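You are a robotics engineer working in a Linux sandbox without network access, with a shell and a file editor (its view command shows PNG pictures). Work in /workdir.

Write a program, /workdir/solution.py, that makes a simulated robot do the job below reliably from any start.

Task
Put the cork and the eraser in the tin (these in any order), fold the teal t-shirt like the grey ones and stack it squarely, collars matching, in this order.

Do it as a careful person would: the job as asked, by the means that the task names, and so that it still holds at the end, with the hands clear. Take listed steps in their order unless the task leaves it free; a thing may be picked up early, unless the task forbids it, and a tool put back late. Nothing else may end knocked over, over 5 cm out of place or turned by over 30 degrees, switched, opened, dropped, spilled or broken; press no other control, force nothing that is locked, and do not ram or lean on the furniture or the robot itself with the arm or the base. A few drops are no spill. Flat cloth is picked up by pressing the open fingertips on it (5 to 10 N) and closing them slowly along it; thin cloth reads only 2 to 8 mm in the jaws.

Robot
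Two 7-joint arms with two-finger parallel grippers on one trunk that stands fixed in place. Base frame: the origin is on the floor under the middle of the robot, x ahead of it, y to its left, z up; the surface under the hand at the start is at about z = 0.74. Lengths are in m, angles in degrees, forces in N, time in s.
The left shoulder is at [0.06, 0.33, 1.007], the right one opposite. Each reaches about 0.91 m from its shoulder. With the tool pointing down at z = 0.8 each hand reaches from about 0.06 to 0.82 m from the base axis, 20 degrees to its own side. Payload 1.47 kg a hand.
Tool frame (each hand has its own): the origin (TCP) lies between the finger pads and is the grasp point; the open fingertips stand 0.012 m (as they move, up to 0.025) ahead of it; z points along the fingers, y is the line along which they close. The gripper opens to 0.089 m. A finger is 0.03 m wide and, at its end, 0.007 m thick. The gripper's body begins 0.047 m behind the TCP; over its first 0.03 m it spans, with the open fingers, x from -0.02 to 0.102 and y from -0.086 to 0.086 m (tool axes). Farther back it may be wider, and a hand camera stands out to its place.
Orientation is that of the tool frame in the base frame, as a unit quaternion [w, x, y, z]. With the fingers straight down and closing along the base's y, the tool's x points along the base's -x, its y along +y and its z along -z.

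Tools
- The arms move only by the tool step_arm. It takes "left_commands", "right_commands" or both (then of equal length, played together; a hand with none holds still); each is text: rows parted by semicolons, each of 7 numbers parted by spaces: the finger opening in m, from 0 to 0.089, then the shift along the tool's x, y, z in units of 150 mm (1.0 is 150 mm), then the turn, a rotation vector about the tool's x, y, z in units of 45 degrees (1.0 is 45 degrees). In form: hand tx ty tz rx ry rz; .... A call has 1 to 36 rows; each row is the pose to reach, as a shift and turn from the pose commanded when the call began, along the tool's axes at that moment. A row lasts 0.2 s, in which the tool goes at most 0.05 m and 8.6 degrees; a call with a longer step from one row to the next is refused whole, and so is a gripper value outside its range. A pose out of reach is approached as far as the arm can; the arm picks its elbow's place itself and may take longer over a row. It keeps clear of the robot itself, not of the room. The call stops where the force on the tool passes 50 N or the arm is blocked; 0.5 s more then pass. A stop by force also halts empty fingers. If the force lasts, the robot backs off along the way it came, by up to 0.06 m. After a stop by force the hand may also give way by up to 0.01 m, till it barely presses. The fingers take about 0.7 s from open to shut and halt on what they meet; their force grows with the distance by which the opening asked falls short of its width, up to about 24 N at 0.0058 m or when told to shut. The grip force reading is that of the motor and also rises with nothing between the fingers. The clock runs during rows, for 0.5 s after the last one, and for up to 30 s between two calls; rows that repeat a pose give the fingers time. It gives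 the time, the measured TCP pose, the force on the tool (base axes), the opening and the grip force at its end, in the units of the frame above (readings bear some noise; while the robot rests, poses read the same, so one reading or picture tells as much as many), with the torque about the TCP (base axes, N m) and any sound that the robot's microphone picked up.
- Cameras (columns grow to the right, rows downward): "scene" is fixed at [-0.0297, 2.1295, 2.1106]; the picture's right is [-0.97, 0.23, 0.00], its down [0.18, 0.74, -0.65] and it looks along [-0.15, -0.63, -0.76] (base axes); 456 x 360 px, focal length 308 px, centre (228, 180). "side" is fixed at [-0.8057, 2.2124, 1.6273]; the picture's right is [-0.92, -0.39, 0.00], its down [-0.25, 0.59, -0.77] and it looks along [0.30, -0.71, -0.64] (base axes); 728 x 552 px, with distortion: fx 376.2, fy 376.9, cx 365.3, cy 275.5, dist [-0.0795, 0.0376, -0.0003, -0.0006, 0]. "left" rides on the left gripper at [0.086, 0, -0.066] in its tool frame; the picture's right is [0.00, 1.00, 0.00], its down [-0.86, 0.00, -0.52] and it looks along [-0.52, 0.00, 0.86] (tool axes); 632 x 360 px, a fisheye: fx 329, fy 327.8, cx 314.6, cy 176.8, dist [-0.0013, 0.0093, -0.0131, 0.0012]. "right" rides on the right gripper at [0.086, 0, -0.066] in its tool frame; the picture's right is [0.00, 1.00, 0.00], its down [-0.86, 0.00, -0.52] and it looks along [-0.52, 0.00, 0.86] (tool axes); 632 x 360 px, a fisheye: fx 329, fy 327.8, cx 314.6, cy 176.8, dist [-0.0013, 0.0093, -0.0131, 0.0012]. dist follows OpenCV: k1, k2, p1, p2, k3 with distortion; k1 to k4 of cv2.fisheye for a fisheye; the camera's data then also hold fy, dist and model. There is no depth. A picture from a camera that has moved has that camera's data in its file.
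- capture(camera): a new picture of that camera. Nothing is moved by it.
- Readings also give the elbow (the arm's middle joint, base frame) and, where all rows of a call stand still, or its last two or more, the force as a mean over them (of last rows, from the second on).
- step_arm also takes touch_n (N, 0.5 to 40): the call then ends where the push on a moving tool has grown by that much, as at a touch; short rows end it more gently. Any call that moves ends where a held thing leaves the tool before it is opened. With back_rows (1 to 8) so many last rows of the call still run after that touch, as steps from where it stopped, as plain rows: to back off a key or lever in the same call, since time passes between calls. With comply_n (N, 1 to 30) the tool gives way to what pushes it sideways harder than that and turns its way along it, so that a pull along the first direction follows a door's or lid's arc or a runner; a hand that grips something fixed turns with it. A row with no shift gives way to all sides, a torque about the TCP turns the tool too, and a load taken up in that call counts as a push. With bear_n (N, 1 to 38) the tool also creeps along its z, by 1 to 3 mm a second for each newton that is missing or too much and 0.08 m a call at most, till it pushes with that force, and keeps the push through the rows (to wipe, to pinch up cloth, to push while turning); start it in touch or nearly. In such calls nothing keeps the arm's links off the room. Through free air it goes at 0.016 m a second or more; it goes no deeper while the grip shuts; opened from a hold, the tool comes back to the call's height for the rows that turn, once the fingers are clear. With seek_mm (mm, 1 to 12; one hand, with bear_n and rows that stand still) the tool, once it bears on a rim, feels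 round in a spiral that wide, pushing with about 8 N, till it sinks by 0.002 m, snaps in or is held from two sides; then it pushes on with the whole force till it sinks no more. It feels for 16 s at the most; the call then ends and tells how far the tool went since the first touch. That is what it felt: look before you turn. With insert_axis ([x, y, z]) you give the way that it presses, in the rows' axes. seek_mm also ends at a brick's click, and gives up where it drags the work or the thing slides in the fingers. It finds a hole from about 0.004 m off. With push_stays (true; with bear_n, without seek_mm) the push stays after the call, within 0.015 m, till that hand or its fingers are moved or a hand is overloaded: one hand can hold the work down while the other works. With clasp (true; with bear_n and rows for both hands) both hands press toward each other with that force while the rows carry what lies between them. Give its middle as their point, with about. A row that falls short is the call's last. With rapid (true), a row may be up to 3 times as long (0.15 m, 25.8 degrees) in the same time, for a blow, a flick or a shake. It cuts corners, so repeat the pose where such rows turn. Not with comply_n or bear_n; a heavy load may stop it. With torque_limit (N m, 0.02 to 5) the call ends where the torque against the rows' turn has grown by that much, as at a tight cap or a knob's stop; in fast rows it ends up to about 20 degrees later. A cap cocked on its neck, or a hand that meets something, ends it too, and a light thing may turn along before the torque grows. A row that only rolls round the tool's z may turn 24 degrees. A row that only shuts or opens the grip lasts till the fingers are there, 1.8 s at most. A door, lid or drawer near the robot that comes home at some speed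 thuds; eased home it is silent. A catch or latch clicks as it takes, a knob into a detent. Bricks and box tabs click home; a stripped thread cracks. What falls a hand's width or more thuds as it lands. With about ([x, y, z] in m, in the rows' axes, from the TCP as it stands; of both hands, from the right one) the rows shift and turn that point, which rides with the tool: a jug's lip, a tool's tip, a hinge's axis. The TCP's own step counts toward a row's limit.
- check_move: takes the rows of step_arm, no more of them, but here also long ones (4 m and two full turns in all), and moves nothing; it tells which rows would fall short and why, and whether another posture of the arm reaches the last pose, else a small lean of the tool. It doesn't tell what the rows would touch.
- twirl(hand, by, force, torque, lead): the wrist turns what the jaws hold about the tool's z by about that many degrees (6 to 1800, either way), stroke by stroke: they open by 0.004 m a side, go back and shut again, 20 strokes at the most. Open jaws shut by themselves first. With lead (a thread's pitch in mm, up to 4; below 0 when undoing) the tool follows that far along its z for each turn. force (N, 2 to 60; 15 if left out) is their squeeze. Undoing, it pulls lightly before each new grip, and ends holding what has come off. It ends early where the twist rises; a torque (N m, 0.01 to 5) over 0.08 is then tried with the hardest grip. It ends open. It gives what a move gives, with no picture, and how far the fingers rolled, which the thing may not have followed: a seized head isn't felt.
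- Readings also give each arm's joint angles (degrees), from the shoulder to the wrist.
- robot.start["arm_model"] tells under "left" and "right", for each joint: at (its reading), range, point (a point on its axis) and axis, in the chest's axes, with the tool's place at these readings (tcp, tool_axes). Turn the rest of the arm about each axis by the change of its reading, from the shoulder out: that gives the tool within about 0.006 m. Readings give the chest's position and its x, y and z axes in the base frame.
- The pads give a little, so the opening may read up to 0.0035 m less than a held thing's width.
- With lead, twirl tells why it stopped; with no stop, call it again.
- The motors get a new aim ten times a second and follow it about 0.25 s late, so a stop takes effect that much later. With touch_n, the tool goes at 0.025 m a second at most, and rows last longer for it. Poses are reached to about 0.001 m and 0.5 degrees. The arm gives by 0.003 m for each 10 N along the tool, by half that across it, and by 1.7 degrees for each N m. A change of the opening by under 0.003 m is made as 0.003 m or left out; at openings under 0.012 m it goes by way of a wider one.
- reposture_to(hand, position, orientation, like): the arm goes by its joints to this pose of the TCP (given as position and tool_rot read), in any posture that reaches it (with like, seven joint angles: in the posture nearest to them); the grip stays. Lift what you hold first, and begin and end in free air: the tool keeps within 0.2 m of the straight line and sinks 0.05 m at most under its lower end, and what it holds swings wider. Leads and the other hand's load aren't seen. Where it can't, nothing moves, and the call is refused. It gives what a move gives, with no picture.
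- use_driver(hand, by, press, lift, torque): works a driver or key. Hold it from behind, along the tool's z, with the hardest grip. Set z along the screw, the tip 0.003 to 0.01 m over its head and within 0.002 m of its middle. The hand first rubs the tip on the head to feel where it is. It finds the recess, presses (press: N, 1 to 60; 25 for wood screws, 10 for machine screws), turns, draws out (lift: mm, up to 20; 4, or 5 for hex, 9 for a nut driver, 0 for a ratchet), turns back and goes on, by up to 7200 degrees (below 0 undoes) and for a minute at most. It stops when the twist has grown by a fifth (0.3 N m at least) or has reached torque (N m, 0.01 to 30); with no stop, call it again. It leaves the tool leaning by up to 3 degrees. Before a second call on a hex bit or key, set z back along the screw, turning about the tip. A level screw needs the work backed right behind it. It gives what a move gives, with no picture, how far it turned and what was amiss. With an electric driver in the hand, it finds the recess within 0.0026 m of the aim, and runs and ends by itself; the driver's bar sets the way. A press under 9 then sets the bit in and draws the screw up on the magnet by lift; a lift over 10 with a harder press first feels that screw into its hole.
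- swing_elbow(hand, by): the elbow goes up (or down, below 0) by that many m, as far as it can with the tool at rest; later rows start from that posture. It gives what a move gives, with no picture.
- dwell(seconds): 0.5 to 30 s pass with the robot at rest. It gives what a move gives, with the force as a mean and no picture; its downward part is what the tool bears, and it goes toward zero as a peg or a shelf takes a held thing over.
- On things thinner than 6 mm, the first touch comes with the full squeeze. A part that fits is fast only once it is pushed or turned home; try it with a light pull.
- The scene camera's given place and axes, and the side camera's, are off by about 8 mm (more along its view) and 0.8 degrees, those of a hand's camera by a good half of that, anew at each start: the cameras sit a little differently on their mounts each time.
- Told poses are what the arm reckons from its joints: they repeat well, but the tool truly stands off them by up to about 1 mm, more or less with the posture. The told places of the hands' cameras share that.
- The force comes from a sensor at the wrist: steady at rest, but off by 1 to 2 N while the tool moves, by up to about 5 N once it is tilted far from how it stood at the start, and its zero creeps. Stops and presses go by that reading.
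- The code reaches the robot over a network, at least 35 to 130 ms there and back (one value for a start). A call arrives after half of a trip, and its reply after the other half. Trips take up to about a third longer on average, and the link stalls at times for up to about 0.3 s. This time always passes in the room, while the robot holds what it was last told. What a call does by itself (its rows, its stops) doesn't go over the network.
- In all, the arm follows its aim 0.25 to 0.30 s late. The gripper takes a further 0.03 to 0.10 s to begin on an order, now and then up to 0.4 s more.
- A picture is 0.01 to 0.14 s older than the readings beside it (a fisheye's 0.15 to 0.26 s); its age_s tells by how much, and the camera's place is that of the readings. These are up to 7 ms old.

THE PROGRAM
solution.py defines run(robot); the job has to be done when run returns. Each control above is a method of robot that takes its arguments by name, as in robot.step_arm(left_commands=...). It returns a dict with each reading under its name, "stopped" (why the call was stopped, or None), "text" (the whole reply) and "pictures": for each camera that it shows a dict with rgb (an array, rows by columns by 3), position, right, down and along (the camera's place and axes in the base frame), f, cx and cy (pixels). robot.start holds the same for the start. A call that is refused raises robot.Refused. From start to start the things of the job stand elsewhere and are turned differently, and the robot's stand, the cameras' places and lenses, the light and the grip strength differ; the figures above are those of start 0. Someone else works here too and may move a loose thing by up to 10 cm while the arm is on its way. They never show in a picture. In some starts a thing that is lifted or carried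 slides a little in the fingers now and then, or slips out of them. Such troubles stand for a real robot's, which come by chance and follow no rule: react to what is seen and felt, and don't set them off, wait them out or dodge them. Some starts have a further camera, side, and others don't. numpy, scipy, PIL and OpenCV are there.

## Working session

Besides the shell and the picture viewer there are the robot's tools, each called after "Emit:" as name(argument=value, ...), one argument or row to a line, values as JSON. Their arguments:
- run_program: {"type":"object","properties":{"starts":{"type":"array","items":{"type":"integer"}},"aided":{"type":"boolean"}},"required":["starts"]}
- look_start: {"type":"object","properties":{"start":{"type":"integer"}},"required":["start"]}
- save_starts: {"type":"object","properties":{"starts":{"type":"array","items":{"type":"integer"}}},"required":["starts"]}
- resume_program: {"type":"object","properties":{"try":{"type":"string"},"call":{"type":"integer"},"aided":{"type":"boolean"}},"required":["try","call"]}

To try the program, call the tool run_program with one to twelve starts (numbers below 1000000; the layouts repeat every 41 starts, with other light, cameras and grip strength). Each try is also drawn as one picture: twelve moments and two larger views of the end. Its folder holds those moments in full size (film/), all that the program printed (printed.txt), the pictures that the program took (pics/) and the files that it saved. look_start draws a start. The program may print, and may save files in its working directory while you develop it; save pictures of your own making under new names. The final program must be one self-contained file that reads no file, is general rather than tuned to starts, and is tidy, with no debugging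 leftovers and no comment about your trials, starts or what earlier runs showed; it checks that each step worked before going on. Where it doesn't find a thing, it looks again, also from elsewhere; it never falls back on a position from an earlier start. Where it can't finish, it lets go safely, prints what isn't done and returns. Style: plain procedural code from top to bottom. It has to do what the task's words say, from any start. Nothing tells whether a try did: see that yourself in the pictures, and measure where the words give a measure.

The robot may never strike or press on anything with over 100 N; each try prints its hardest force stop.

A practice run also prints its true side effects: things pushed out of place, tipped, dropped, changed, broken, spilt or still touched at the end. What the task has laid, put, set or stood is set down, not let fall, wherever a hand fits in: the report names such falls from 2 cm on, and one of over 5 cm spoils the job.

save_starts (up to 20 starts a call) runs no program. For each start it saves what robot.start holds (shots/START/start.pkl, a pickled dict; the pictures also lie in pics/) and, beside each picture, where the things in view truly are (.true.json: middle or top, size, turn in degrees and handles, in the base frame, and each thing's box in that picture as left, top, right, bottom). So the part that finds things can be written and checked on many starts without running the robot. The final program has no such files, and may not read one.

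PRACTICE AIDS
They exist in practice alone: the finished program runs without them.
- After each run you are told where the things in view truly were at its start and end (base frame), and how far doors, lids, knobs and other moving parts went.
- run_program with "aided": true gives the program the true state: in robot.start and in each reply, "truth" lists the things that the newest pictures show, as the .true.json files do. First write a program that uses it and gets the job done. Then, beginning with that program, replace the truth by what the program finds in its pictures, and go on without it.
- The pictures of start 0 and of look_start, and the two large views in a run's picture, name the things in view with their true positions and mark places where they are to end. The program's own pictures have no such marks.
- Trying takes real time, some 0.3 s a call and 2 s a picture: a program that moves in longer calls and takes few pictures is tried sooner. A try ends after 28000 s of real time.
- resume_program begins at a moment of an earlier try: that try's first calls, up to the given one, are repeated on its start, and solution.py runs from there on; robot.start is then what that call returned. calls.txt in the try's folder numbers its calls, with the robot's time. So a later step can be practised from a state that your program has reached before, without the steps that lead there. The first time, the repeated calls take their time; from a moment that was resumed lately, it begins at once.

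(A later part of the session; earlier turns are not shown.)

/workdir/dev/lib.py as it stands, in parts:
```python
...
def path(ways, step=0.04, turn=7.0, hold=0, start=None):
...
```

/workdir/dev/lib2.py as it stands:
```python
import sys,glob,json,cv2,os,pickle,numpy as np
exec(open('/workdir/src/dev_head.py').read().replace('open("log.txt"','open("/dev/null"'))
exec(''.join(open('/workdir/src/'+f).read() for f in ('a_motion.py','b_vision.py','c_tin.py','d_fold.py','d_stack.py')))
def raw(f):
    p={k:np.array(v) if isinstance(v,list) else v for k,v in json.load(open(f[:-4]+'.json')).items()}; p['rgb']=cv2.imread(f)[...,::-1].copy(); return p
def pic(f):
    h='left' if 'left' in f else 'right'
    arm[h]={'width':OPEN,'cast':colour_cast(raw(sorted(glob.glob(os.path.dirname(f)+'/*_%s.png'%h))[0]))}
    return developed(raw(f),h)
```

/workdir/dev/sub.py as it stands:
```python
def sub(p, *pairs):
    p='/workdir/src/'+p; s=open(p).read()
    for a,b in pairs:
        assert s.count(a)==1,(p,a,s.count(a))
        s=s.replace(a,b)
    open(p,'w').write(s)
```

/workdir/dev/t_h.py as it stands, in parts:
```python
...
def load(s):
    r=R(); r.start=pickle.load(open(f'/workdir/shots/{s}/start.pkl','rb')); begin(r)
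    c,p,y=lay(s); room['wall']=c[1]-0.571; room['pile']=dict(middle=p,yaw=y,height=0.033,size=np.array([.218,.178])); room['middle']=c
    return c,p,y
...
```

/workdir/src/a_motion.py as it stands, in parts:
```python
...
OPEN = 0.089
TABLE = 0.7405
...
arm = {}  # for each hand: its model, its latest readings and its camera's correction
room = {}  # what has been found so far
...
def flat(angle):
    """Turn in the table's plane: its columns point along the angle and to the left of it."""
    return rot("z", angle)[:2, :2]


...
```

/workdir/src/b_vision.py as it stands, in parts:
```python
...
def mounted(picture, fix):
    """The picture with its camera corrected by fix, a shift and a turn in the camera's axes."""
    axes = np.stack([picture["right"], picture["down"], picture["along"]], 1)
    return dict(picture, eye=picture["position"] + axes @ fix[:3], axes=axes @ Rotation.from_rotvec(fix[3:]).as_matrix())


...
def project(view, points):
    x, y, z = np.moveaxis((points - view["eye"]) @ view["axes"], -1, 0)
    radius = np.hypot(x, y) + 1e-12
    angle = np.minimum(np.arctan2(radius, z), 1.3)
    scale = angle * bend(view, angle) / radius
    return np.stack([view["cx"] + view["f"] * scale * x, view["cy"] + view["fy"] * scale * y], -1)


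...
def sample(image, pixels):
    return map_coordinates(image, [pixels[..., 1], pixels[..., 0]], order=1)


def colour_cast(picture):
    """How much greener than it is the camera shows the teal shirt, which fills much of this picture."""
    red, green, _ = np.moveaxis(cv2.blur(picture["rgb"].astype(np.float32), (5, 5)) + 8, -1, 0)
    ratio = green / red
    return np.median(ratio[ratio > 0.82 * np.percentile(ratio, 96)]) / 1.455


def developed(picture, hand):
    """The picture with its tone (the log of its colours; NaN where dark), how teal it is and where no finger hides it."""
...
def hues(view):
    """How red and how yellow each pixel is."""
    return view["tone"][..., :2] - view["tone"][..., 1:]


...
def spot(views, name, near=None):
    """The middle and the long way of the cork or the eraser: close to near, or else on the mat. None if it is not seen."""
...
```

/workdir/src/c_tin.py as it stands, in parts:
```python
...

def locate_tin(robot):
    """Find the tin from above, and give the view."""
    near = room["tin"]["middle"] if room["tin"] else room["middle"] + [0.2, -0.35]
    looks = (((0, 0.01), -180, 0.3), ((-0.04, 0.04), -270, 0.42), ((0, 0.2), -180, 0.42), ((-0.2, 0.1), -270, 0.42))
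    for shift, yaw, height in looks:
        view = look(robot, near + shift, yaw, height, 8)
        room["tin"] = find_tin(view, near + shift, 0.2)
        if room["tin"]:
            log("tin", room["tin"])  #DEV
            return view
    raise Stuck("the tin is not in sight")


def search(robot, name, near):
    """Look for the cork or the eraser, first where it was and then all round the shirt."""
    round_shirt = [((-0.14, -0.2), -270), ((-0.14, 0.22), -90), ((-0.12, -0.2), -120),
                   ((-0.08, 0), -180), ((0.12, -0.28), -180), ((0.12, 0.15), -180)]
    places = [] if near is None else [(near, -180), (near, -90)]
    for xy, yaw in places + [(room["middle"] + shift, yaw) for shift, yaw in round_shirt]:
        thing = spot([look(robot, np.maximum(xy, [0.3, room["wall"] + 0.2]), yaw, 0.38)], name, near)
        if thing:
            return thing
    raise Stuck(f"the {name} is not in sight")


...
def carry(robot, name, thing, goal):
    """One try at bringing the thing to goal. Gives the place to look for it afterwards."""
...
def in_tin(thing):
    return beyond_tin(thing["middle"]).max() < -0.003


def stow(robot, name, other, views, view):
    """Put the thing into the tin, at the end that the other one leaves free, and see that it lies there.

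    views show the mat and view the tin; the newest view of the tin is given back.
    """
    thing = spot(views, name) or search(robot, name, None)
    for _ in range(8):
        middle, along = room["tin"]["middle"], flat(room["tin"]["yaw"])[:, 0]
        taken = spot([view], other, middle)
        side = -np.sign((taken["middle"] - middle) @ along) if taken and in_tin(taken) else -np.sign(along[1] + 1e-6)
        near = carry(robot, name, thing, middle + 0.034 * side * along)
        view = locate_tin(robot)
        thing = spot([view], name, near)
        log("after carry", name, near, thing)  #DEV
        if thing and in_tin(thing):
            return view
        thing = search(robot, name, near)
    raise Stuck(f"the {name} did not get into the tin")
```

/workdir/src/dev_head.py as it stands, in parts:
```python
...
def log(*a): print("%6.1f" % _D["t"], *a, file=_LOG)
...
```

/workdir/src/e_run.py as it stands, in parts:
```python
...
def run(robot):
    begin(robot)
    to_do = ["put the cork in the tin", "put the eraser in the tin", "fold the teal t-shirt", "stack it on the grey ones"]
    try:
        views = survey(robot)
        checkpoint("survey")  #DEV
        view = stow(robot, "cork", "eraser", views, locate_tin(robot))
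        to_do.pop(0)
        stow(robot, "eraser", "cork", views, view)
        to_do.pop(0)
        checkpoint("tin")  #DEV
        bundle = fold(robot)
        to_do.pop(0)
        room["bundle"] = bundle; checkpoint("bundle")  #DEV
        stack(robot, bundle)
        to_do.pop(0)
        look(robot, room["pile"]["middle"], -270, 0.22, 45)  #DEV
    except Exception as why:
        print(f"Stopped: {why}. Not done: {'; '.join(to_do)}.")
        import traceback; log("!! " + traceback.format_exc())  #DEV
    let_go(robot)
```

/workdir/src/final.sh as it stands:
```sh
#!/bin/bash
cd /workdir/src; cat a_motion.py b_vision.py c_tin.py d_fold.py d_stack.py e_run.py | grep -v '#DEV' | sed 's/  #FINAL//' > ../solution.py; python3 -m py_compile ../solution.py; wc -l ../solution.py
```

```bash
cd /workdir/dev; cat > t_intin.py <<'E'
exec(open('lib2.py').read())
import re
def lies(view,name,stat=False):
    xy = room["tin"]["middle"] + np.mgrid[-0.076:0.077:0.002, -0.042:0.043:0.002].reshape(2, -1).T @ flat(room["tin"]["yaw"]).T
    hue = np.array([sample(part, project(view, above_many(xy, 0.015))) for part in np.moveaxis(hues(view), -1, 0)])
    red, yellow = hue - np.nanmedian(hue, 1)[:, None]
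    coloured = (red > 0.15) & ((yellow > 0.5 * red) == (name == "cork"))
    return coloured.sum(), (xy[coloured].mean(0) if coloured.any() else np.zeros(2)), (np.median(red[coloured]) if coloured.any() else 0), (np.median(yellow[coloured]) if coloured.any() else 0)
def above_many(xy,h): return np.c_[xy,np.full(len(xy),TABLE+h)]
rows=[]
for d in sorted(glob.glob('/workdir/runs/*/')):
    if int(os.path.basename(d[:-1])[:3])<55 or not os.path.exists(d+'state_survey.pkl') or not os.path.exists(d+'log.txt'): continue
    a,r=pickle.load(open(d+'state_survey.pkl','rb')); arm.update(a); room.update(r)
    L=open(d+'log.txt').read().split('\n')
    h=room.get('looker','right')
    try: arm[h]['cast']=colour_cast(raw(d+'pics/000_%s.png'%h))
    except Exception: continue
    arm[h]['width']=OPEN
    out=[]
    for i,l in enumerate(L):
        m=re.search(r"tin \{'middle': array\(\[(.*?),(.*?)\]\), 'yaw': (\d+)",l)
        if m and 'survey' not in l and 'picture v' in L[i-1]:
            room['tin']={'middle':np.array([float(m[1]),float(m[2])]),'yaw':int(m[3])}
            v=pickle.load(open(d+L[i-1].split()[-1]+'.pkl','rb'))
            view=mounted(developed(v['pic'],h),v['fix'])
            c=lies(view,'cork'); e=lies(view,'eraser')
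            out.append('%s c%d(%.2f %.2f) e%d(%.2f %.2f)'%(L[i-1].split()[-1],c[0],c[2],c[3],e[0],e[2],e[3]))
    print(os.path.basename(d[:-1]),' | '.join(out[:4]))
E
python3 t_intin.py 2>&1 | cut -c1-170 | tail -100
```

```text
058_start161955 v06 c109(0.18 0.25) e0(0.00 0.00) | v09 c364(0.29 0.38) e0(0.00 0.00) | v12 c322(0.30 0.53) e251(0.45 -0.03)
058_start192675 v07 c242(0.19 0.20) e0(0.00 0.00) | v10 c250(0.32 0.47) e0(0.00 0.00) | v13 c383(0.29 0.28) e266(0.39 -0.05)
058_start275090 v06 c118(0.18 0.27) e0(0.00 0.00) | v09 c370(0.27 0.40) e0(0.00 0.00) | v12 c344(0.29 0.47) e289(0.43 -0.05)
058_start333717 v07 c90(0.18 0.24) e0(0.00 0.00) | v10 c374(0.27 0.32) e0(0.00 0.00) | v13 c419(0.30 0.28) e261(0.45 -0.04)
058_start457569 v06 c136(0.19 0.27) e0(0.00 0.00) | v09 c338(0.27 0.37) e0(0.00 0.00) | v12 c340(0.28 0.38) e266(0.45 -0.04)
058_start466170 v06 c264(0.20 0.22) e0(0.00 0.00) | v09 c350(0.26 0.32) e0(0.00 0.00) | v12 c380(0.28 0.30) e242(0.43 -0.05)
058_start604671 v06 c253(0.22 0.29) e0(0.00 0.00) | v09 c283(0.31 0.56) e0(0.00 0.00) | v12 c425(0.31 0.32) e246(0.45 -0.02)
058_start622484 v06 c194(0.20 0.30) e0(0.00 0.00) | v09 c389(0.26 0.36) e0(0.00 0.00) | v12 c283(0.31 0.59) e287(0.45 -0.02)
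058_start748543 v06 c170(0.19 0.27) e0(0.00 0.00) | v09 c336(0.28 0.37) e0(0.00 0.00) | v12 c388(0.31 0.33) e270(0.46 -0.02)
058_start753195 v06 c250(0.22 0.29) e0(0.00 0.00) | v09 c433(0.27 0.34) e0(0.00 0.00) | v12 c381(0.31 0.36) e273(0.46 -0.03)
058_start835092 v06 c344(0.22 0.25) e0(0.00 0.00) | v09 c365(0.27 0.32) e0(0.00 0.00) | v12 c317(0.32 0.43) e247(0.45 -0.04)
058_start959888 v07 c209(0.19 0.29) e0(0.00 0.00) | v10 c363(0.28 0.42) e0(0.00 0.00) | v13 c411(0.28 0.33) e272(0.46 -0.04)
063_start140591 v06 c158(0.19 0.26) e0(0.00 0.00) | v09 c353(0.29 0.38) e0(0.00 0.00) | v12 c312(0.31 0.56) e284(0.47 -0.03)
063_start260019 v06 c120(0.18 0.24) e0(0.00 0.00) | v09 c276(0.30 0.49) e0(0.00 0.00) | v12 c368(0.30 0.25) e246(0.43 -0.04)
063_start367623 v06 c180(0.18 0.21) e0(0.00 0.00) | v09 c334(0.29 0.36) e0(0.00 0.00) | v12 c429(0.28 0.26) e254(0.44 -0.05)
063_start414149 v06 c151(0.25 0.29) e0(0.00 0.00)
063_start454268 v06 c234(0.20 0.28) e0(0.00 0.00) | v09 c449(0.25 0.34) e0(0.00 0.00) | v12 c464(0.29 0.32) e254(0.46 -0.02)
063_start457971 v06 c292(0.24 0.28) e1(0.24 0.11) | v09 c460(0.30 0.34) e0(0.00 0.00) | v12 c392(0.32 0.35) e281(0.48 -0.02)
063_start498493 v06 c230(0.20 0.29) e0(0.00 0.00) | v09 c288(0.32 0.58) e0(0.00 0.00) | v12 c337(0.32 0.36) e268(0.47 -0.02)
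063_start634547 v07 c289(0.22 0.28) e0(0.00 0.00) | v11 c347(0.30 0.34) e0(0.00 0.00) | v14 c326(0.33 0.43) e278(0.48 -0.01)
063_start646220 v06 c211(0.21 0.28) e0(0.00 0.00) | v09 c334(0.27 0.41) e1(0.15 0.07) | v12 c345(0.30 0.35) e265(0.46 -0.03)
063_start671344 v06 c199(0.19 0.27) e0(0.00 0.00) | v09 c292(0.29 0.50) e0(0.00 0.00) | v12 c344(0.28 0.34) e250(0.45 -0.05)
063_start853529 v06 c105(0.20 0.29) e0(0.00 0.00) | v09 c367(0.26 0.37) e1(0.30 0.15) | v12 c350(0.29 0.38) e261(0.44 -0.02)
063_start894086 v06 c176(0.21 0.26) e0(0.00 0.00) | v09 c434(0.29 0.34) e0(0.00 0.00) | v12 c453(0.30 0.33) e257(0.46 -0.03)
070_start34 v06 c69(0.17 0.27) e0(0.00 0.00) | v07 c337(0.29 0.40) e0(0.00 0.00) | v08 c321(0.28 0.49) e260(0.42 -0.04)
070_start414149 v06 c72(0.17 0.22) e0(0.00 0.00) | v07 c319(0.27 0.54) e0(0.00 0.00) | v08 c361(0.26 0.53) e313(0.40 -0.10)
070_start6 v07 c168(0.19 0.30) e0(0.00 0.00) | v08 c308(0.30 0.57) e2(0.16 0.08) | v09 c333(0.29 0.45) e262(0.45 -0.03)
071_start11 v07 c77(0.18 0.30) e0(0.00 0.00) | v08 c315(0.29 0.40) e0(0.00 0.00) | v09 c325(0.28 0.34) e253(0.45 -0.01)
071_start20 v07 c150(0.18 0.27) e0(0.00 0.00) | v08 c420(0.29 0.37) e0(0.00 0.00) | v09 c316(0.30 0.56) e249(0.45 -0.02)
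071_start26 v06 c108(0.17 0.24) e0(0.00 0.00) | v07 c315(0.27 0.48) e0(0.00 0.00) | v08 c305(0.26 0.49) e283(0.46 -0.04)
071_start34 v06 c99(0.19 0.28) e0(0.00 0.00) | v07 c86(0.17 0.27) e0(0.00 0.00) | v09 c314(0.29 0.48) e0(0.00 0.00) | v10 c311(0.29 0.51) e254(0.42 -0.04)
071_start37 v06 c173(0.18 0.26) e0(0.00 0.00) | v07 c383(0.24 0.33) e0(0.00 0.00) | v08 c431(0.27 0.31) e281(0.45 -0.04)
075_start156135 v06 c200(0.20 0.21) e0(0.00 0.00) | v09 c378(0.25 0.34) e1(0.15 0.07) | v12 c408(0.31 0.31) e262(0.44 -0.04)
075_start456618 v06 c127(0.22 0.31) e0(0.00 0.00) | v09 c392(0.27 0.36) e0(0.00 0.00) | v12 c367(0.31 0.33) e269(0.46 -0.02)
075_start624766 v06 c263(0.20 0.26) e0(0.00 0.00) | v09 c390(0.25 0.31) e0(0.00 0.00) | v12 c409(0.29 0.29) e277(0.45 -0.03)
075_start780506 v06 c123(0.19 0.27) e0(0.00 0.00) | v09 c305(0.32 0.57) e0(0.00 0.00) | v12 c460(0.31 0.33) e263(0.47 -0.01)
079_start149773 v06 c167(0.20 0.32) e0(0.00 0.00) | v09 c421(0.27 0.37) e0(0.00 0.00) | v12 c450(0.31 0.36) e250(0.48 -0.01)
079_start175983 v06 c142(0.22 0.28) e0(0.00 0.00) | v09 c295(0.33 0.55) e0(0.00 0.00) | v12 c350(0.32 0.38) e251(0.48 0.00)
079_start303092 v06 c204(0.19 0.29) e0(0.00 0.00) | v09 c302(0.31 0.55) e0(0.00 0.00) | v12 c322(0.32 0.42) e256(0.46 -0.01)
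079_start500268 v06 c231(0.22 0.30) e0(0.00 0.00) | v09 c308(0.32 0.52) e0(0.00 0.00) | v12 c448(0.31 0.35) e256(0.48 0.00)
079_start535863 v06 c279(0.23 0.25) e6(0.15 0.07) | v09 c347(0.27 0.35) e0(0.00 0.00) | v12 c394(0.30 0.31) e283(0.46 -0.03)
079_start539121 v06 c254(0.22 0.30) e0(0.00 0.00) | v09 c332(0.29 0.48) e0(0.00 0.00) | v12 c367(0.31 0.41) e254(0.45 -0.03)
079_start553409 v06 c246(0.22 0.21) e0(0.00 0.00) | v09 c346(0.28 0.37) e0(0.00 0.00) | v12 c296(0.31 0.49) e253(0.46 -0.03)
079_start591702 v06 c138(0.18 0.27) e0(0.00 0.00) | v09 c279(0.31 0.54) e0(0.00 0.00) | v12 c304(0.30 0.40) e268(0.46 -0.03)
079_start696813 v06 c173(0.18 0.18) e0(0.00 0.00) | v09 c240(0.30 0.46) e0(0.00 0.00) | v12 c271(0.29 0.44) e259(0.43 -0.05)
079_start885117 v06 c153(0.19 0.26) e0(0.00 0.00) | v09 c338(0.27 0.41) e0(0.00 0.00) | v12 c316(0.29 0.50) e271(0.46 -0.05)
079_start924656 v06 c195(0.20 0.28) e0(0.00 0.00) | v09 c357(0.26 0.33) e0(0.00 0.00) | v12 c364(0.32 0.33) e266(0.47 -0.02)
079_start968873 v06 c127(0.19 0.27) e0(0.00 0.00) | v09 c294(0.31 0.57) e0(0.00 0.00) | v12 c394(0.30 0.36) e267(0.46 -0.01)
080_start107496 v06 c234(0.20 0.26) e0(0.00 0.00) | v09 c434(0.27 0.33) e0(0.00 0.00) | v12 c284(0.32 0.64) e308(0.47 -0.03)
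080_start153051 v06 c123(0.18 0.23) e0(0.00 0.00) | v09 c327(0.28 0.38) e0(0.00 0.00) | v12 c279(0.31 0.54) e254(0.46 -0.03)
080_start31 v06 c131(0.20 0.25) e0(0.00 0.00) | v10 c358(0.26 0.33) e0(0.00 0.00) | v13 c392(0.31 0.29) e281(0.41 -0.04)
080_start33 v06 c290(0.22 0.27) e0(0.00 0.00) | v09 c371(0.30 0.34) e0(0.00 0.00) | v12 c393(0.29 0.31) e234(0.45 -0.03)
080_start335327 v06 c265(0.22 0.28) e0(0.00 0.00) | v09 c430(0.27 0.34) e0(0.00 0.00) | v12 c460(0.30 0.34) e251(0.45 -0.03)
080_start497803 v06 c232(0.20 0.28) e0(0.00 0.00) | v09 c396(0.26 0.33) e0(0.00 0.00) | v12 c282(0.32 0.50) e277(0.47 -0.02)
080_start537578 v06 c137(0.20 0.15) e0(0.00 0.00) | v09 c420(0.24 0.16) e19(0.16 0.08) | v16 c396(0.27 0.19) e1(0.28 0.13) | v23 c385(0.27 0.19) e35(0.20 0.09)
080_start632928 v06 c326(0.23 0.22) e14(0.16 0.07) | v09 c374(0.25 0.32) e0(0.00 0.00) | v12 c322(0.32 0.36) e252(0.47 -0.02)
080_start633446 v06 c163(0.19 0.27) e0(0.00 0.00) | v09 c355(0.28 0.38) e0(0.00 0.00) | v12 c449(0.29 0.32) e252(0.46 -0.04)
080_start700070 v06 c180(0.21 0.30) e0(0.00 0.00) | v09 c360(0.29 0.40) e0(0.00 0.00) | v12 c258(0.31 0.65) e258(0.45 -0.04)
080_start786201 v06 c184(0.21 0.27) e0(0.00 0.00) | v09 c449(0.27 0.32) e0(0.00 0.00) | v12 c407(0.29 0.30) e264(0.47 -0.04)
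080_start977006 v06 c174(0.19 0.25) e0(0.00 0.00) | v09 c356(0.29 0.37) e0(0.00 0.00) | v12 c373(0.29 0.34) e271(0.44 -0.03)
```

```bash
cd /workdir/dev; cat > t_intin2.py <<'E'
exec(open('lib2.py').read())
import re
def best(view,name):
    red, yellow = np.moveaxis(np.nan_to_num(hues(view) - room["mat"], nan=-1), -1, 0)
    tint = np.where(red > -0.03, yellow / 0.37, 0) if name=='cork' else np.where((red > 0.06) & (yellow < 0), (red - yellow) / 0.45, 0)
    xy = room["tin"]["middle"] + np.mgrid[-0.06:0.061:0.002, -0.024:0.025:0.002].reshape(2, -1).T @ flat(room["tin"]["yaw"]).T
    P=np.c_[xy,np.full(len(xy),TABLE+0.02)]
    t=sample(cv2.medianBlur(tint.astype(np.float32),5),project(view,P))
    k=np.argsort(t)[-50]
    d=view['eye']-P[k]
    return t[k], d[:2]/d[2]
res=[]
for d in sorted(glob.glob('/workdir/runs/*/')):
    if int(os.path.basename(d[:-1])[:3])<50 or not os.path.exists(d+'state_survey.pkl') or not os.path.exists(d+'log.txt'): continue
    a,r=pickle.load(open(d+'state_survey.pkl','rb')); arm.update(a); room.update(r)
    L=open(d+'log.txt').read().split('\n')
    h=room.get('looker','right')
    try: arm[h]['cast']=colour_cast(raw(d+'pics/000_%s.png'%h))
    except Exception: continue
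    arm[h]['width']=OPEN
    views=[]
    for i,l in enumerate(L):
        m=re.search(r"tin \{'middle': array\(\[(.*?),(.*?)\]\), 'yaw': (\d+)",l)
        if m and 'survey' not in l and 'picture v' in L[i-1]:
            room['tin']={'middle':np.array([float(m[1]),float(m[2])]),'yaw':int(m[3])}
            v=pickle.load(open(d+L[i-1].split()[-1]+'.pkl','rb'))
            views.append(mounted(developed(v['pic'],h),v['fix']))
    if len(views)>=3:
        c=best(views[-1],'cork'); e=best(views[-1],'eraser')
        res.append((c[0],e[0],os.path.basename(d[:-1]),np.round(c[1],2)))
    if '537578' in d:
        for n in (9,10,11,12,13,14,15):
            v=pickle.load(open(d+'v%02d.pkl'%n,'rb')); print(n,best(mounted(developed(v['pic'],h),v['fix']),'cork'))
print(len(res))
for x in sorted(res,key=lambda x:x[0])[:10]: print('%.2f %.2f'%x[:2],*x[2:])
print()
for x in sorted(res,key=lambda x:x[1])[:6]: print('%.2f %.2f'%x[:2],*x[2:])
E
python3 t_intin2.py 2>&1 | cut -c1-170 | tail -40
```

```text
9 (0.58135545, array([-0.1376,  0.1908]))
10 (0.4157538, array([0.0182, 0.0495]))
11 (0.43035355, array([-0.0144,  0.0405]))
12 (1.3822558, array([-0.8431,  0.5023]))
13 (1.2066578, array([ 0.5856, -0.0303]))
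14 (1.3889163, array([ 0.4328, -0.0566]))
15 (1.5798588, array([ 0.8359, -0.0856]))
74
0.00 0.00 050_start6187 [-0.12 -0.19]
0.63 0.00 080_start537578 [-0.17  0.2 ]
0.76 1.05 071_start11 [-0.17  0.18]
0.78 1.10 079_start696813 [-0.2   0.19]
0.79 1.09 058_start466170 [-0.2   0.18]
0.81 1.09 050_start6183 [-0.23  0.16]
0.85 1.05 050_start6161 [-0.17  0.19]
0.85 1.10 063_start367623 [-0.18  0.18]
0.89 0.97 050_start6184 [-0.1   0.15]
0.90 0.99 058_start192675 [-0.09  0.17]

0.00 0.00 050_start6187 [-0.12 -0.19]
0.63 0.00 080_start537578 [-0.17  0.2 ]
0.89 0.97 050_start6184 [-0.1   0.15]
0.90 0.99 058_start192675 [-0.09  0.17]
1.04 1.00 051_start935797 [-0.18  0.12]
0.85 1.05 050_start6161 [-0.17  0.19]
```

```bash
cd /workdir/dev; cat > t_hover.py <<'E'
exec(open('lib2.py').read())
import re
def best(view,name,mid):
    red, yellow = np.moveaxis(np.nan_to_num(hues(view) - room["mat"], nan=-1), -1, 0)
    tint = np.where(red > -0.03, yellow / 0.37, 0) if name=='cork' else np.where((red > 0.06) & (yellow < 0), (red - yellow) / 0.45, 0)
    xy = mid + np.mgrid[-0.007:0.0071:0.002, -0.007:0.0071:0.002].reshape(2, -1).T
    P=np.c_[xy,np.full(len(xy),TABLE+(0.018 if name=='cork' else 0.009))]
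    t=sample(tint,project(view,P))
    d=view['eye']-P.mean(0)
    return np.median(t), d[:2]/d[2]
res={'cork':[],'eraser':[]}
for d in sorted(glob.glob('/workdir/runs/*/')):
    if int(os.path.basename(d[:-1])[:3])<45 or not os.path.exists(d+'state_survey.pkl') or not os.path.exists(d+'log.txt'): continue
    a,r=pickle.load(open(d+'state_survey.pkl','rb')); arm.update(a); room.update(r)
    L=open(d+'log.txt').read().split('\n')
    h='right'
    for i,l in enumerate(L):
        m=re.search(r"grip \d+ (\w+)",l)
        if m: h=m[1]
        m=re.search(r"hover (\w+) .*\{'middle': array\(\[(.*?),(.*?)\]\)",l)
        if 'hover' in l and 'None' in l: print(d,l)
        if m and 'picture v' in L[i-1]:
            arm[h]['cast']=1; arm[h]['width']=0.06
            v=pickle.load(open(d+L[i-1].split()[-1]+'.pkl','rb'))
            t,s=best(mounted(developed(v['pic'],h),v['fix']),m[1],np.array([float(m[2]),float(m[3])]))
            res[m[1]].append((t,os.path.basename(d[:-1]),h,np.round(s,2)))
for k in res:
    print(k,len(res[k]),np.median([x[0] for x in res[k]]))
    for x in sorted(res[k],key=lambda x:x[0])[:8]: print('  %.2f'%x[0],*x[1:])
    print('  least slopes'); 
    for x in sorted(res[k],key=lambda x:np.hypot(*x[3]))[:5]: print('  %.2f'%x[0],*x[1:])
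E
python3 t_hover.py 2>&1 | cut -c1-170 | tail -40
```

```text
/workdir/runs/047_start853/   48.0 hover cork [0.3947 0.7248] None pitch 0 opening 0.06
Traceback (most recent call last):
  File "/workdir/dev/t_hover.py", line 23, in <module>
    arm[h]['cast']=1; arm[h]['width']=0.06
    ~~~^^^
KeyError: 'of'
```

```bash
cd /workdir/dev; sed -i 's/r"grip \\d+ (\\w+)"/r"grip \\d+ (left|right)"/' t_hover.py; python3 t_hover.py 2>&1 | cut -c1-170 | tail -40
```

```text
/workdir/runs/047_start853/   48.0 hover cork [0.3947 0.7248] None pitch 0 opening 0.06
cork 100 1.0958593
  0.73 047_start158 right [ 1.01 -0.4 ]
  0.74 047_start158 right [-0.25  0.9 ]
  0.75 047_start158 right [ 1.01 -0.4 ]
  0.83 047_start158 right [-0.23  0.93]
  0.84 063_start260019 right [0.41 0.16]
  0.91 058_start192675 right [0.45 0.18]
  0.96 063_start853529 right [0.4  0.31]
  0.97 063_start498493 right [0.44 0.14]
  least slopes
  1.40 080_start633446 right [-0.25 -0.14]
  1.34 058_start959888 right [-0.3  -0.18]
  1.09 063_start671344 right [0.35 0.13]
  1.19 050_start6187 right [0.36 0.25]
  0.84 063_start260019 right [0.41 0.16]
eraser 68 1.180066
  0.95 050_start6161 right [0.1  0.23]
  1.06 058_start192675 right [0.19 0.41]
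  1.09 063_start260019 right [0.02 0.37]
  1.12 058_start161955 right [0.41 0.17]
  1.12 080_start977006 right [0.13 0.11]
  1.12 058_start275090 right [-0.03  0.3 ]
  1.12 079_start696813 right [0.06 0.29]
  1.13 063_start367623 right [0.16 0.11]
  least slopes
  1.12 080_start977006 right [0.13 0.11]
  1.14 058_start622484 right [-0.04  0.17]
  1.17 063_start454268 right [0.15 0.09]
  1.22 047_start509 right [0.14 0.12]
  1.13 063_start367623 right [0.16 0.11]
```

```bash
cd /workdir/dev; cat sub.py; python3 - <<'E'
from sub import sub
sub('c_tin.py','''def stow(robot, name, other, views, view):
    """Put the thing into the tin, at the end that the other one leaves free, and see that it lies there.

    views show the mat and view the tin; the newest view of the tin is given back.
    """
    thing = spot(views, name) or search(robot, name, None)
    for _ in range(8):
        middle, along = room["tin"]["middle"], flat(room["tin"]["yaw"])[:, 0]
        taken = spot([view], other, middle)
        side = -np.sign((taken["middle"] - middle) @ along) if taken and in_tin(taken) else -np.sign(along[1] + 1e-6)
        near = carry(robot, name, thing, middle + 0.034 * side * along)
        view = locate_tin(robot)
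        thing = spot([view], name, near)
        log("after carry", name, near, thing)  #DEV
        if thing and in_tin(thing):
            return view
        thing = search(robot, name, near)
    raise Stuck''','''def stow(robot, name, views, toward):
    """Put the thing into the tin, at the end that lies toward that way, and see that it lies there.

    Gives the way to the end that is still free.
    """
    thing = spot(views, name) or search(robot, name, None)
    for _ in range(8):
        along = flat(room["tin"]["yaw"])[:, 0]
        near = carry(robot, name, thing, room["tin"]["middle"] + np.copysign(0.034, toward @ along) * along)
        thing = spot([locate_tin(robot)], name, near)
        log("after carry", name, near, thing)  #DEV
        if not (thing and in_tin(thing)):
            thing = search(robot, name, near)
        if in_tin(thing):
            return room["tin"]["middle"] - thing["middle"]
    raise Stuck''')
sub('c_tin.py','''    places = [] if near is None else [(near, -180), (near, -90)]''','''    places = [] if near is None else [(near, -180), ((near + room["middle"]) / 2, -180)]''')
sub('c_tin.py','''    """Look for the cork or the eraser, first where it was and then all round the shirt."""''','''    """Look for the cork or the eraser: where it was, from above and from aside in case of glare, then all round the shirt."""''')
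sub('e_run.py','''        view = stow(robot, "cork", "eraser", views, locate_tin(robot))
        to_do.pop(0)
        stow(robot, "eraser", "cork", views, view)
''','''        locate_tin(robot)
        free_end = stow(robot, "cork", views, np.array([0, -1]))
        to_do.pop(0)
        stow(robot, "eraser", views, free_end)
''')
E
cat ../src/d_fold.py
```

```text
def sub(p, *pairs):
    p='/workdir/src/'+p; s=open(p).read()
    for a,b in pairs:
        assert s.count(a)==1,(p,a,s.count(a))
        s=s.replace(a,b)
    open(p,'w').write(s)


# ---------------------------------------------------------------- handling cloth

def edge_grip(edge, way, camera, opening, dip=4, clear=0.004, splay=0):
    """A pinch of the cloth's edge: one finger stands clear of it on the mat, the other on the cloth.

    way points from the edge into the cloth and camera to the side for the hand's camera;
    dip lowers the outer finger, and splay leans the hand to its camera's side.
    """
    yaw = heading(way) + (90 if flat(heading(way))[:, 1] @ camera < 0 else -90)
    grip = {"edge": edge, "way": way, "level": down(yaw, -splay), "opening": opening, "depth": opening - clear,
            "open at": edge + (opening / 2 - clear) * way, "shut at": edge + (opening - clear) * way}
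    grip["axes"] = rolled(grip, -dip)
    return grip


def rolled(grip, angle):
    """The grip's axes with the fingers swung back toward the edge."""
    return Rotation.from_rotvec(np.cross(UP, level(grip["way"])) * angle, degrees=True).as_matrix() @ grip["level"]


def approach(grip, height):
    return pose(above(grip["open at"], height), grip["axes"], grip["opening"])


def hover(hand, grip):
    tips = above(grip["open at"], 0.1)
    return pose(tips, leaning(hand, tips, grip["axes"], SIDEWAYS)[0], grip["opening"])


def press(robot, hands, force):
    """Let the hands sink till they bear on what is under them. False if they do not."""
    for _ in range(4):
        play(robot, {hand: [here(hand)] * 6 for hand in hands}, bear_n=force)
        if all(arm[hand]["force"][2] > force - 1.6 for hand in hands):
            status("pressed")  #DEV
            return True
    status("not pressed")  #DEV
    return False


def pinch(robot, grips, thickness, least=0.0008):
    """Press the open fingers on the cloth and close them, the inner one staying in its place. True if all hold cloth."""
    if not (move(robot, {hand: [approach(grip, thickness + 0.03)] for hand, grip in grips.items()}, wait=1)
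            and move(robot, {hand: [approach(grip, thickness)] for hand, grip in grips.items()}, step=0.015, wait=1)):
        return False
    press(robot, grips, 6)
    closed = np.minimum(np.arange(1, 11) / 8, 1)
    play(robot, {hand: [here(hand, f * level(grip["way"]) * grip["opening"] / 2, (1 - f) * grip["opening"]) for f in closed]
                 for hand, grip in grips.items()}, bear_n=6)
    status("pinched")  #DEV
    return all(holds(hand, least) for hand in grips)


def holds(hand, least=0.0008):
    return arm[hand]["asked"] == 0 and arm[hand]["width"] > least


def unpinch(robot, grips):
    """Undo a pinch on the spot, the outer finger spreading the edge out again."""
    spread = {hand: level(grip["way"]) * (grip["opening"] - arm[hand]["asked"]) / 2 for hand, grip in grips.items()}
    move(robot, {hand: [here(hand, 0.003 * UP - spread[hand], grip["opening"])] for hand, grip in grips.items()}, wait=2)
    move(robot, {hand: [here(hand, 0.008 * UP)] for hand in grips})
    move(robot, {hand: [here(hand, -0.6 * grip["opening"] * level(grip["way"]))] for hand, grip in grips.items()}, step=0.012)
    rise(robot, grips)


def follow(robot, rows, undo):
    """Carry the cloth along the rows, the first being the present pose, and go on as long as one hand has it.

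    If the arms are held up, or a hand loses the cloth within undo rows, it is laid back instead: then False.
    """
    last, done = len(next(iter(rows.values()))) - 1, 0
    for _ in range(4):
        if done == last or play(robot, {hand: r[done + 1:] for hand, r in rows.items()}) or not room["stop"]:
            break
        gaps = sum(np.linalg.norm([row[0] - arm[hand]["place"] for row in r], axis=1) for hand, r in rows.items())
        done = int(gaps.argmin())
        held = [holds(hand) for hand in rows]
        log("!! follow", done, last, held)  #DEV
        if "left the tool" not in room["stop"] or (done < undo and not all(held)):
            play(robot, {hand: r[done::-1] for hand, r in rows.items()})
            return False
        if not any(held):
            break
    return True


def arch(start, end, first_axes, last_axes, count, style):
    """Poses that take pinched cloth over a crease: up and down like a roof, so that it neither drags nor pleats."""
    span = np.linalg.norm((end - start)[:2])
    turn = Rotation.from_matrix(last_axes @ first_axes.T).as_rotvec()
    poses = []
    for f in np.arange(1, count + 1) / count:
        lift = ((1.1 * f * span) ** -8 + (style["fall"] * (1 - f) * span + 1e-6) ** -8 + style["ceiling"] ** -8) ** -0.125
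        axes = Rotation.from_rotvec(turn * max(f - 0.3, 0) / 0.7).as_matrix() @ first_axes
        poses.append(pose(start + f * (end - start) + lift * UP, axes, 0))
    return poses


def release(robot, strokes):
    """Open the fingers and stroke the pinched edge out with them."""
    move(robot, {hand: [here(hand, opening=0.026)] for hand in strokes}, wait=2)
    move(robot, {hand: [here(hand, stroke + 0.002 * UP)] for hand, stroke in strokes.items()}, step=0.012)
    move(robot, {hand: [here(hand, 0.03 * UP)] for hand in strokes}, step=0.015)
    rise(robot, strokes)


def way_over(hand, grip, goal, style):
    """The fingertips' place and axes where a fold begins, after any tug, and where it ends."""
    way, tug = level(grip["way"]), style["tug"]
    start, end = above(grip["shut at"], 0.014 if tug else 0.003) - tug * way, goal - grip["depth"] * way
    for angle in (style["roll"], 0):
        axes, lean = leaning(hand, end + STROKE * way, rolled(grip, angle), SIDEWAYS)
        if lean == 0:
            break
    return (start, leaning(hand, start, grip["axes"], SIDEWAYS)[0] if tug else grip["axes"]), (end, axes)


def fold_ways(grips, goals, style):
    """The hands' whole ways through a fold, to choose postures by."""
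    ways = {}
    for hand, grip in grips.items():
        (start, first), (end, last) = way_over(hand, grip, goals[hand], style)
        far = end + STROKE * level(grip["way"])
        ways[hand] = [hover(hand, grip), approach(grip, 0), pose(start, first, 0), *arch(start, end, first, last, 8, style),
                      pose(far, last, 0), pose(far + 0.09 * UP, last, 0)]
    return ways


def lay_over(robot, cloth, grips, goals, style):
    """Pinch the edges and lay them over to their goals. False if it gives up, as the cloth has moved or is not held."""
    for hand in set(HANDS) - set(grips):
        rest(robot, hand)
    get_ready(robot, fold_ways(grips, goals, style))
    if not still_there(snap(robot, max(grips)), cloth):
        return False
    if not pinch(robot, grips, cloth["height"] + 0.005, style["least"]):
        unpinch(robot, grips)
        return False
    keys = {hand: way_over(hand, grip, goals[hand], style) for hand, grip in grips.items()}
    if style["tug"]:
        move(robot, {hand: [pose(*start, 0)] for hand, (start, _) in keys.items()}, step=0.008, turn=3)
        status("tugged")  #DEV
    count = 10 + int(max(np.linalg.norm(end[0] - start[0]) for start, end in keys.values()) / 0.017)
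    rows = {hand: [here(hand), *arch(tips_of(hand), end, arm[hand]["axes"], axes, count, style)]
            for hand, (_, (end, axes)) in keys.items()}
    if not (all(holds(hand, style["least"]) for hand in grips) and follow(robot, rows, 0.7 * count)):
        unpinch(robot, grips)
        return False
    status("over")  #DEV
    release(robot, {hand: STROKE * level(grip["way"]) for hand, grip in grips.items()})
    return True


def slide(robot, stops, height):
    """Press the open right hand on the cloth from this height and slide it; each stop is a place and the turn made by then."""
    path = stops[:1]
    for (start, before), (goal, after) in zip(stops, stops[1:]):
        count = int(abs(after - before) // 60) + int(np.linalg.norm(goal - start) > 0.002 or after != before)
        path += [(start + f * (goal - start), before + f * (after - before)) for f in np.arange(1, count + 1) / max(count, 1)]
    rest(robot, "left")
    options = []
    for yaw in (0, -90, -180, -270):
        way = [pose(above(xy, height), down(yaw + turn), 0.087) for xy, turn in path]
        way.insert(0, (way[0][0] + 0.09 * UP, *way[0][1:]))
        options.append((plan({"right": way})[0] + 0.01 * (yaw % 180 > 0), way))
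    way = min(options, key=lambda option: option[0])[1]
    get_ready(robot, {"right": way})
    move(robot, {"right": [(way[1][0] + 0.02 * UP, *way[1][1:])]}, wait=1)
    move(robot, {"right": way[1:2]}, step=0.01, wait=1)
    if press(robot, ["right"], 4):
        for place, axes, opening in way[2:]:
            place = np.append(place[:2], arm["right"]["place"][2])
            move(robot, {"right": [(place, axes, opening)]}, step=0.008, turn=5, bear_n=4)
    status("slid")  #DEV
    move(robot, {"right": [here("right", 0.03 * UP)]}, step=0.015)Traceback (most recent call last):
  File "<stdin>", line 2, in <module>
  File "/workdir/dev/sub.py", line 3, in sub
    for a,b in pairs:
        ^^^
ValueError: too many values to unpack (expected 2)
```

```bash
cd /workdir; cat src/d_stack.py; grep -n "stretched" -B8 -A8 runs/080_start335327/log.txt | cut -c1-230
```

```text
# ---------------------------------------------------------------- folding the shirt

def measure(robot, xy, lens, *shape):
    """Measure the shirt from right above it, looking from other places too if need be; shape is passed on to cloth_in."""
    for yaw, higher in ((-180, 0), (-180, 0), (-165, 0.05), (-195, 0.1), (-180, 0.14)):
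        view = look(robot, xy - [0.015, 0], yaw, min(lens + higher, 0.48))
        rim = cloth_outline([view], 0)
        middle = np.percentile(rim, [1, 99], axis=0).mean(0) if len(rim) else room["middle"]
        cloth = cloth_in([view], *shape)
        if cloth and np.linalg.norm(middle - xy) < 0.05:
            describe("cloth", cloth)  #DEV
            return cloth
        xy = middle
    raise Stuck("the teal t-shirt does not lie as it should")


def measure_again(robot, shirt, guides):
    return measure(robot, middle_of(shirt), 0.44, 0.004, shirt["yaw"], 0.5, guides)


def fold_sleeve(robot, shirt):
    """Lay the right sleeve onto the back, so that it ends up under its side and cannot turn over later.

    It is pinched at its tip, or further down its cuff where the tin is in the way.
    """
    for _ in range(4):
        u, v = tip_of(shirt, -1)
        if -v < shirt["half"] + 0.04:
            return shirt
        cuff = [(u - 0.005, v)] + [(u - back - 0.005, -side_of(shirt, -1, u - back, 0.003)) for back in (0.01, 0.02, 0.03)]
        u, v = max(cuff, key=lambda place: min(np.linalg.norm(np.maximum(beyond_tin(at(shirt, *place)), 0)), 0.03))
        along, left = flat(shirt["yaw"]).T
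        goals = {"right": above(at(shirt, u, -2 * (shirt["half"] + 0.012) - v), 0.017)}
        choices = [{"right": edge_grip(at(shirt, u, v), left, camera, 0.034, clear=0)} for camera in (along, -along)]
        lay_over(robot, shirt, min(choices, key=lambda grips: plan(fold_ways(grips, goals, SIDE_FOLD))[0]), goals, SIDE_FOLD)
        shirt = measure_again(robot, shirt, (-1, 1))
    raise Stuck("the sleeve does not fold in")


def fold_side(robot, shirt, sign, keep):
    """Lay the left (sign 1) or right side over the back, so that the shirt keeps this width.

    One hand takes the hem's corner, the other the sleeve's tip if it lies outside, else the side's upper part.
    The corner goes a little further, so that the collar's half will cover the hem.
    """
    far, near = HANDS[::sign]
    for _ in range(4):
        crease = keep - shirt["half"]
        along, left = flat(shirt["yaw"]).T
        u, v = np.abs(tip_of(shirt, sign))
        spots = {near: (0.02, side_of(shirt, sign, 0.02), 0.004, 0.008)}
        if u > 0.55 * shirt["length"] and v > max(spots[near][1], crease) + 0.04:
            spots[far] = (u - 0.005, v, -0.002, -0.012)
        else:
            spots[far] = (0.75 * shirt["length"], side_of(shirt, sign, 0.75 * shirt["length"]), 0.003, 0.002)
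        spots = {hand: place for hand, place in spots.items() if place[1] > crease + 0.022}
        if not spots:
            return shirt
        grips, goals = {}, {}
        for hand, (u, v, clear, further) in spots.items():
            opening, height = min(0.034, v - crease - 0.005), 0.03 if hand == far and sign < 0 else 0.017
            grips[hand] = edge_grip(at(shirt, u, sign * v), -sign * left, -along, opening, clear=clear)
            goals[hand] = above(at(shirt, u, sign * (2 * crease - v - further)), height)
        lay_over(robot, shirt, grips, goals, SIDE_FOLD)
        shirt = measure_again(robot, shirt, (-sign,))
    raise Stuck("the t-shirt's side does not fold in")


def fold_collar(robot, strip):
    """Roll the collar's end over onto the hem, and give the bundle.

    The strip is slid into reach for the pinch, and drawn out again so that the hem clears the table's edge and the trunk.
    A hand that has far to reach leans toward its shoulder.
    """
    full, tug, reach = strip["length"], END_FOLD["tug"], 0.72
    for attempt in range(9):
        along, left = flat(strip["yaw"]).T
        collar = at(strip, strip["length"], 0)[0]
        if collar > reach:
            start = at(strip, 0.11, 0)
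            strip["origin"] = at(strip, reach - 0.005 - collar, 0)
            slide(robot, [(start, 0), (at(strip, 0.11, 0), 0)], 0.008)
        else:
            crease = strip["length"] - 0.525 * full
            middle = (side_of(strip, 1, full - 0.05) - side_of(strip, -1, full - 0.05)) / 2
            grips, goals = {}, {}
            for hand, sign in zip(HANDS, (1, -1)):
                u = end_of(strip, middle + sign * 0.068) - 0.002
                edge = at(strip, u, middle + sign * 0.068)
                splay = np.interp(np.linalg.norm(edge - shoulder(hand)[:2]), [0.715, 0.735], [8, 14])
                grips[hand] = edge_grip(edge, -along, sign * left, 0.04, 3, 0.004, splay)
                goals[hand] = above(at(strip, 2 * crease - u + tug, sign * 0.068 + 0.003), 0.026)
            if lay_over(robot, strip, grips, goals, END_FOLD if attempt < 4 else dict(END_FOLD, least=0.0008)):
                cloth = measure(robot, at(strip, 0.1 + tug, 0), 0.36, 0.015, strip["yaw"] + 180, 0.8)
                if cloth["length"] < 0.6 * full:
                    return cloth
            reach = max(reach - 0.008, 0.704)
        strip = measure_again(robot, strip, (-1, 1))
        if strip["length"] < full - 0.03:
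            break
    raise Stuck("the t-shirt does not fold in half")


def fold(robot):
    width = room["pile"]["size"][1] - 0.002
    shirt = measure(robot, middle_of(room["shirt"]), 0.44, 0.0025, room["shirt"]["yaw"])
    room["hem"] = shirt["origin"][0]
    shirt = fold_side(robot, shirt, 1, shirt["half"] + width / 2)
    shirt = fold_sleeve(robot, shirt)
    shirt = fold_side(robot, shirt, -1, width)
    room["strip"] = shirt; checkpoint("strip")  #DEV
    return fold_collar(robot, shirt)


# ---------------------------------------------------------------- stacking

def stage(robot, bundle):
    """Slide the bundle beside the pile, its collar pointing nearly the same way.

    The hand presses a little toward the collar, so that the top layer's free end does not swing out in the turn.
    """
    pile = room["pile"]
    goal, yaw = pile["middle"] + flat(pile["yaw"] - 13)[:, 1] * 0.34, pile["yaw"] - 25
    for _ in range(4):
        start, turn = middle_of(bundle), wrap(yaw - bundle["yaw"])
        if np.linalg.norm(start - goal) < 0.03 and abs(turn) < 9:
            return bundle
        inward = np.maximum(start, [room["hem"] + 0.12, -1])
        stops = ((start, 0), (inward, 0), (goal, turn))
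        slide(robot, [(xy + 0.02 * flat(bundle["yaw"] + turned)[:, 0], 1.04 * turned) for xy, turned in stops], 0.02)
        bundle = measure(robot, goal, 0.34, 0.015, yaw, 0.8)
    raise Stuck("the folded t-shirt does not slide to the pile")


def haul(bundle, grips, roll, stroke):
    """The hands' ways that lift the bundle over the pile's edge and draw it out on top.

    The left hand leans by roll to reach; the last two poses stroke the pinched edge out and leave it.
    """
    pile = room["pile"]
    turn = pile["yaw"] - bundle["yaw"]
    left = flat(pile["yaw"])[:, 1]
    top = pile["height"] + 0.009
    ways = {}
    for hand, angle, lead, out in (("left", roll, 0.006 + 0.001 * (roll - 44), stroke), ("right", 32, -0.005, 0.025)):
        grip = grips[hand]
        start, back = grip["shut at"], grip["way"]
        end = pile["middle"] + flat(turn) @ (start - middle_of(bundle)) + lead * left
        axes = rot("z", turn) @ rolled(grip, angle)
        low = 0.014 + np.abs(axes[2, :2]) @ [0.015, 0.011] + max(angle - 45, 0) * 0.0007
        path = ((0.13, 0.09), (0.06, 0.09), (0.012, 0.05), (0, low), (-out, low + 0.008))
        way = [pose(above(start - 0.02 * back, 0.06), grip["axes"], 0),
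               pose(above(start - 0.06 * back, top + 0.055), grip["level"], 0)]
        way += [pose(above(end + v * left, top + over), axes, 0) for v, over in path]
        ways[hand] = way + [(way[-1][0] + 0.03 * UP - 0.04 * axes[:, 2], axes, 0)]
    return ways


def best_haul(bundle):
    """The grips on the bundle's side, and the ways onto the pile, that suit the arms best."""
    along, left = flat(bundle["yaw"]).T
    options = []
    for roll, stroke in ((44, 0.02), (49, 0.02), (49, 0.008), (54, 0.008), (58, 0)):
        for splays in ((14, 12), (9, 17), (19, 9)):
            spots = zip(HANDS, (0.032, bundle["length"] - 0.048), (-along, along), splays)
            grips = {hand: edge_grip(at(bundle, u, -side_of(bundle, -1, u)), left, camera, 0.054, 8, 0.005, splay)
                     for hand, u, camera, splay in spots}
            ways = haul(bundle, grips, roll, stroke)
            ways = {hand: [approach(grips[hand], 0.1), approach(grips[hand], 0), *ways[hand]] for hand in HANDS}
            fault = plan(ways)[0]
            log("haul", roll, stroke, splays, round(fault, 2))  #DEV
            if fault == 0:
                return grips, ways
            options.append((fault + 0.03 * len(options), grips, ways))
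    return min(options, key=lambda option: option[0])[1:]


def smooth_edge(robot, ways):
    """Let go of the bundle on the pile, stroke its pinched edge out, pat it flat and leave it."""
    move(robot, {hand: [here(hand, 0.007 * UP, 0.03)] for hand in HANDS}, wait=3)
    stroked, clear = ({hand: way[i][:2] for hand, way in ways.items()} for i in (-2, -1))
    stroke = ((stroked, 0, 0.03, 0.01), (clear, 0, 0.03, 0.015))
    pat = ((stroked, 0.035, 0.02, 0.02), (stroked, -0.011, 0.02, 0.012), (clear, 0, 0.02, 0.015))
    for poses, lift, opening, step in stroke + pat:
        move(robot, {hand: [(place + lift * UP, axes, opening)] for hand, (place, axes) in poses.items()}, step=step)
        status("stroked")  #DEV
    rise(robot, HANDS)
    move(robot, {"left": [(arm["left"]["place"] + [0, 0.15, 0.03], rot("z", 15) @ arm["left"]["axes"], 0.02)]})


def draw_on(robot, bundle):
    """Pinch the bundle's side with both hands and draw it onto the pile. False if it has not left the mat."""
    grips, ways = best_haul(bundle)
    get_ready(robot, ways)
    if not still_there(snap(robot, "right"), bundle):
        return False
    if pinch(robot, grips, 0.018):
        move(robot, {hand: [here(hand, 0.015 * UP)] for hand in HANDS}, step=0.01)
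        rows = spaced({hand: [here(hand), *way[2:-2]] for hand, way in ways.items()}, 0.022, 6)
        if all(holds(hand) for hand in HANDS) and follow(robot, rows, 5):
            status("hauled %d" % len(rows["left"]))  #DEV
            smooth_edge(robot, ways)
            return True
    unpinch(robot, grips)
    return False


def lies_squarely(robot):
    """Whether the bundle lies on the pile with its size and its edges within 2.5 cm of the pile's."""
    pile = room["pile"]
    for shift in ((0, 0), (0.03, 0.05)):
        bundle = cloth_in([look(robot, pile["middle"] + shift, -270, 0.4, 4)], pile["height"] + 0.024, pile["yaw"], 0.8)
        if bundle:
            describe("stacked", bundle); log("OFF", (middle_of(bundle) - pile["middle"]) @ flat(pile["yaw"]), bundle["yaw"] - pile["yaw"])  #DEV
            offset = np.abs((middle_of(bundle) - pile["middle"]) @ flat(pile["yaw"]))
            skew = np.radians(abs(wrap(bundle["yaw"] - pile["yaw"]))) * pile["size"][::-1] / 2
            misfit = np.abs([bundle["length"], 2 * bundle["half"]] - (pile["size"] + 0.01))
            return max(*(offset + skew + misfit / 2), *misfit) < 0.025
    return False


def stack(robot, bundle):
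    locate_pile(robot, room["pile"]["middle"], room["pile"]["size"])
    log("pile", room["pile"])  #DEV
    for _ in range(4):
        bundle = stage(robot, bundle)
        room["bundle"] = bundle; checkpoint("staged")  #DEV
        if draw_on(robot, bundle):
            break
        bundle = measure(robot, middle_of(bundle), 0.34, 0.015, bundle["yaw"], 0.8)
    else:
        raise Stuck("the folded t-shirt cannot be pinched")
    checkpoint("drawn")  #DEV
    if not lies_squarely(robot):
        raise Stuck("the t-shirt does not lie squarely on the pile")
124- 203.0    end   [429. 438. 441. 434. 432. 433. 439. 446. 434.]
125- 203.0 plan ['left', 'right'] 0.00 gap 0.094 wall 0.095 faults 0.00 0.00
126- 203.0 swing right 0.00 low 0.121 0.104 0.104 wall 0.125 stray 0.074 2
127- 205.8 swing left 0.00 low 0.121 0.091 0.104 wall 0.634 stray 0.140 2
128- 209.9 picture v22
129- 209.9 still there? 290 [0.0019 0.0023 0.0029]
130- 214.3 pressed | l tip=[0.6973 0.0916 0.0037] F=[-1.4  0.6  6.4] w=0.0403 | r tip=[ 0.697  -0.0417  0.0031] F=[-0.3 -1.6  5.9] w=0.0403
131- 216.9 pinched | l tip=[0.6788 0.0905 0.0046] F=[1.5 0.1 5.7] w=0.0021 | r tip=[ 0.6782 -0.0412  0.004 ] F=[1.  0.7 5.9] w=0.0017
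132: 222.1 !! right hand out of reach, approached as far as the arm can: row 3 (row 3: the arm is stretched; short by 0.037 m and 0.0 degrees)
133- 222.1 play ended: short 0.0369 
134: 223.1 !! right hand out of reach, approached as far as the arm can: row 1 (row 1: the arm is stretched; short by 0.025 m and 0.0 degrees)
135- 223.1 play ended: short 0.0248 
136- 226.3 swing left 0.00 low 0.121 0.121 0.121 wall 0.632 stray 0.179 2
137- 231.3 plan ['right'] 0.00 gap 0.280 wall 0.129 faults 0.00 0.00
138- 231.3 swing right 0.00 low 0.121 0.121 0.121 wall 0.129 stray 0.086 2
139- 235.2 picture v23
140- 235.2 cloth [0.2742 0.0125] yaw 1.1 len 0.4432 half 0.0918
141- 235.2    left  [91. 91. 92. 92. 92. 92. 93. 94. 94. 94. 94.] right [91. 92. 91. 92. 92. 92. 91. 89. 89. 87. 85.]
142- 235.2    end   [427. 435. 442. 433. 430. 431. 435. 443. 428.]
```

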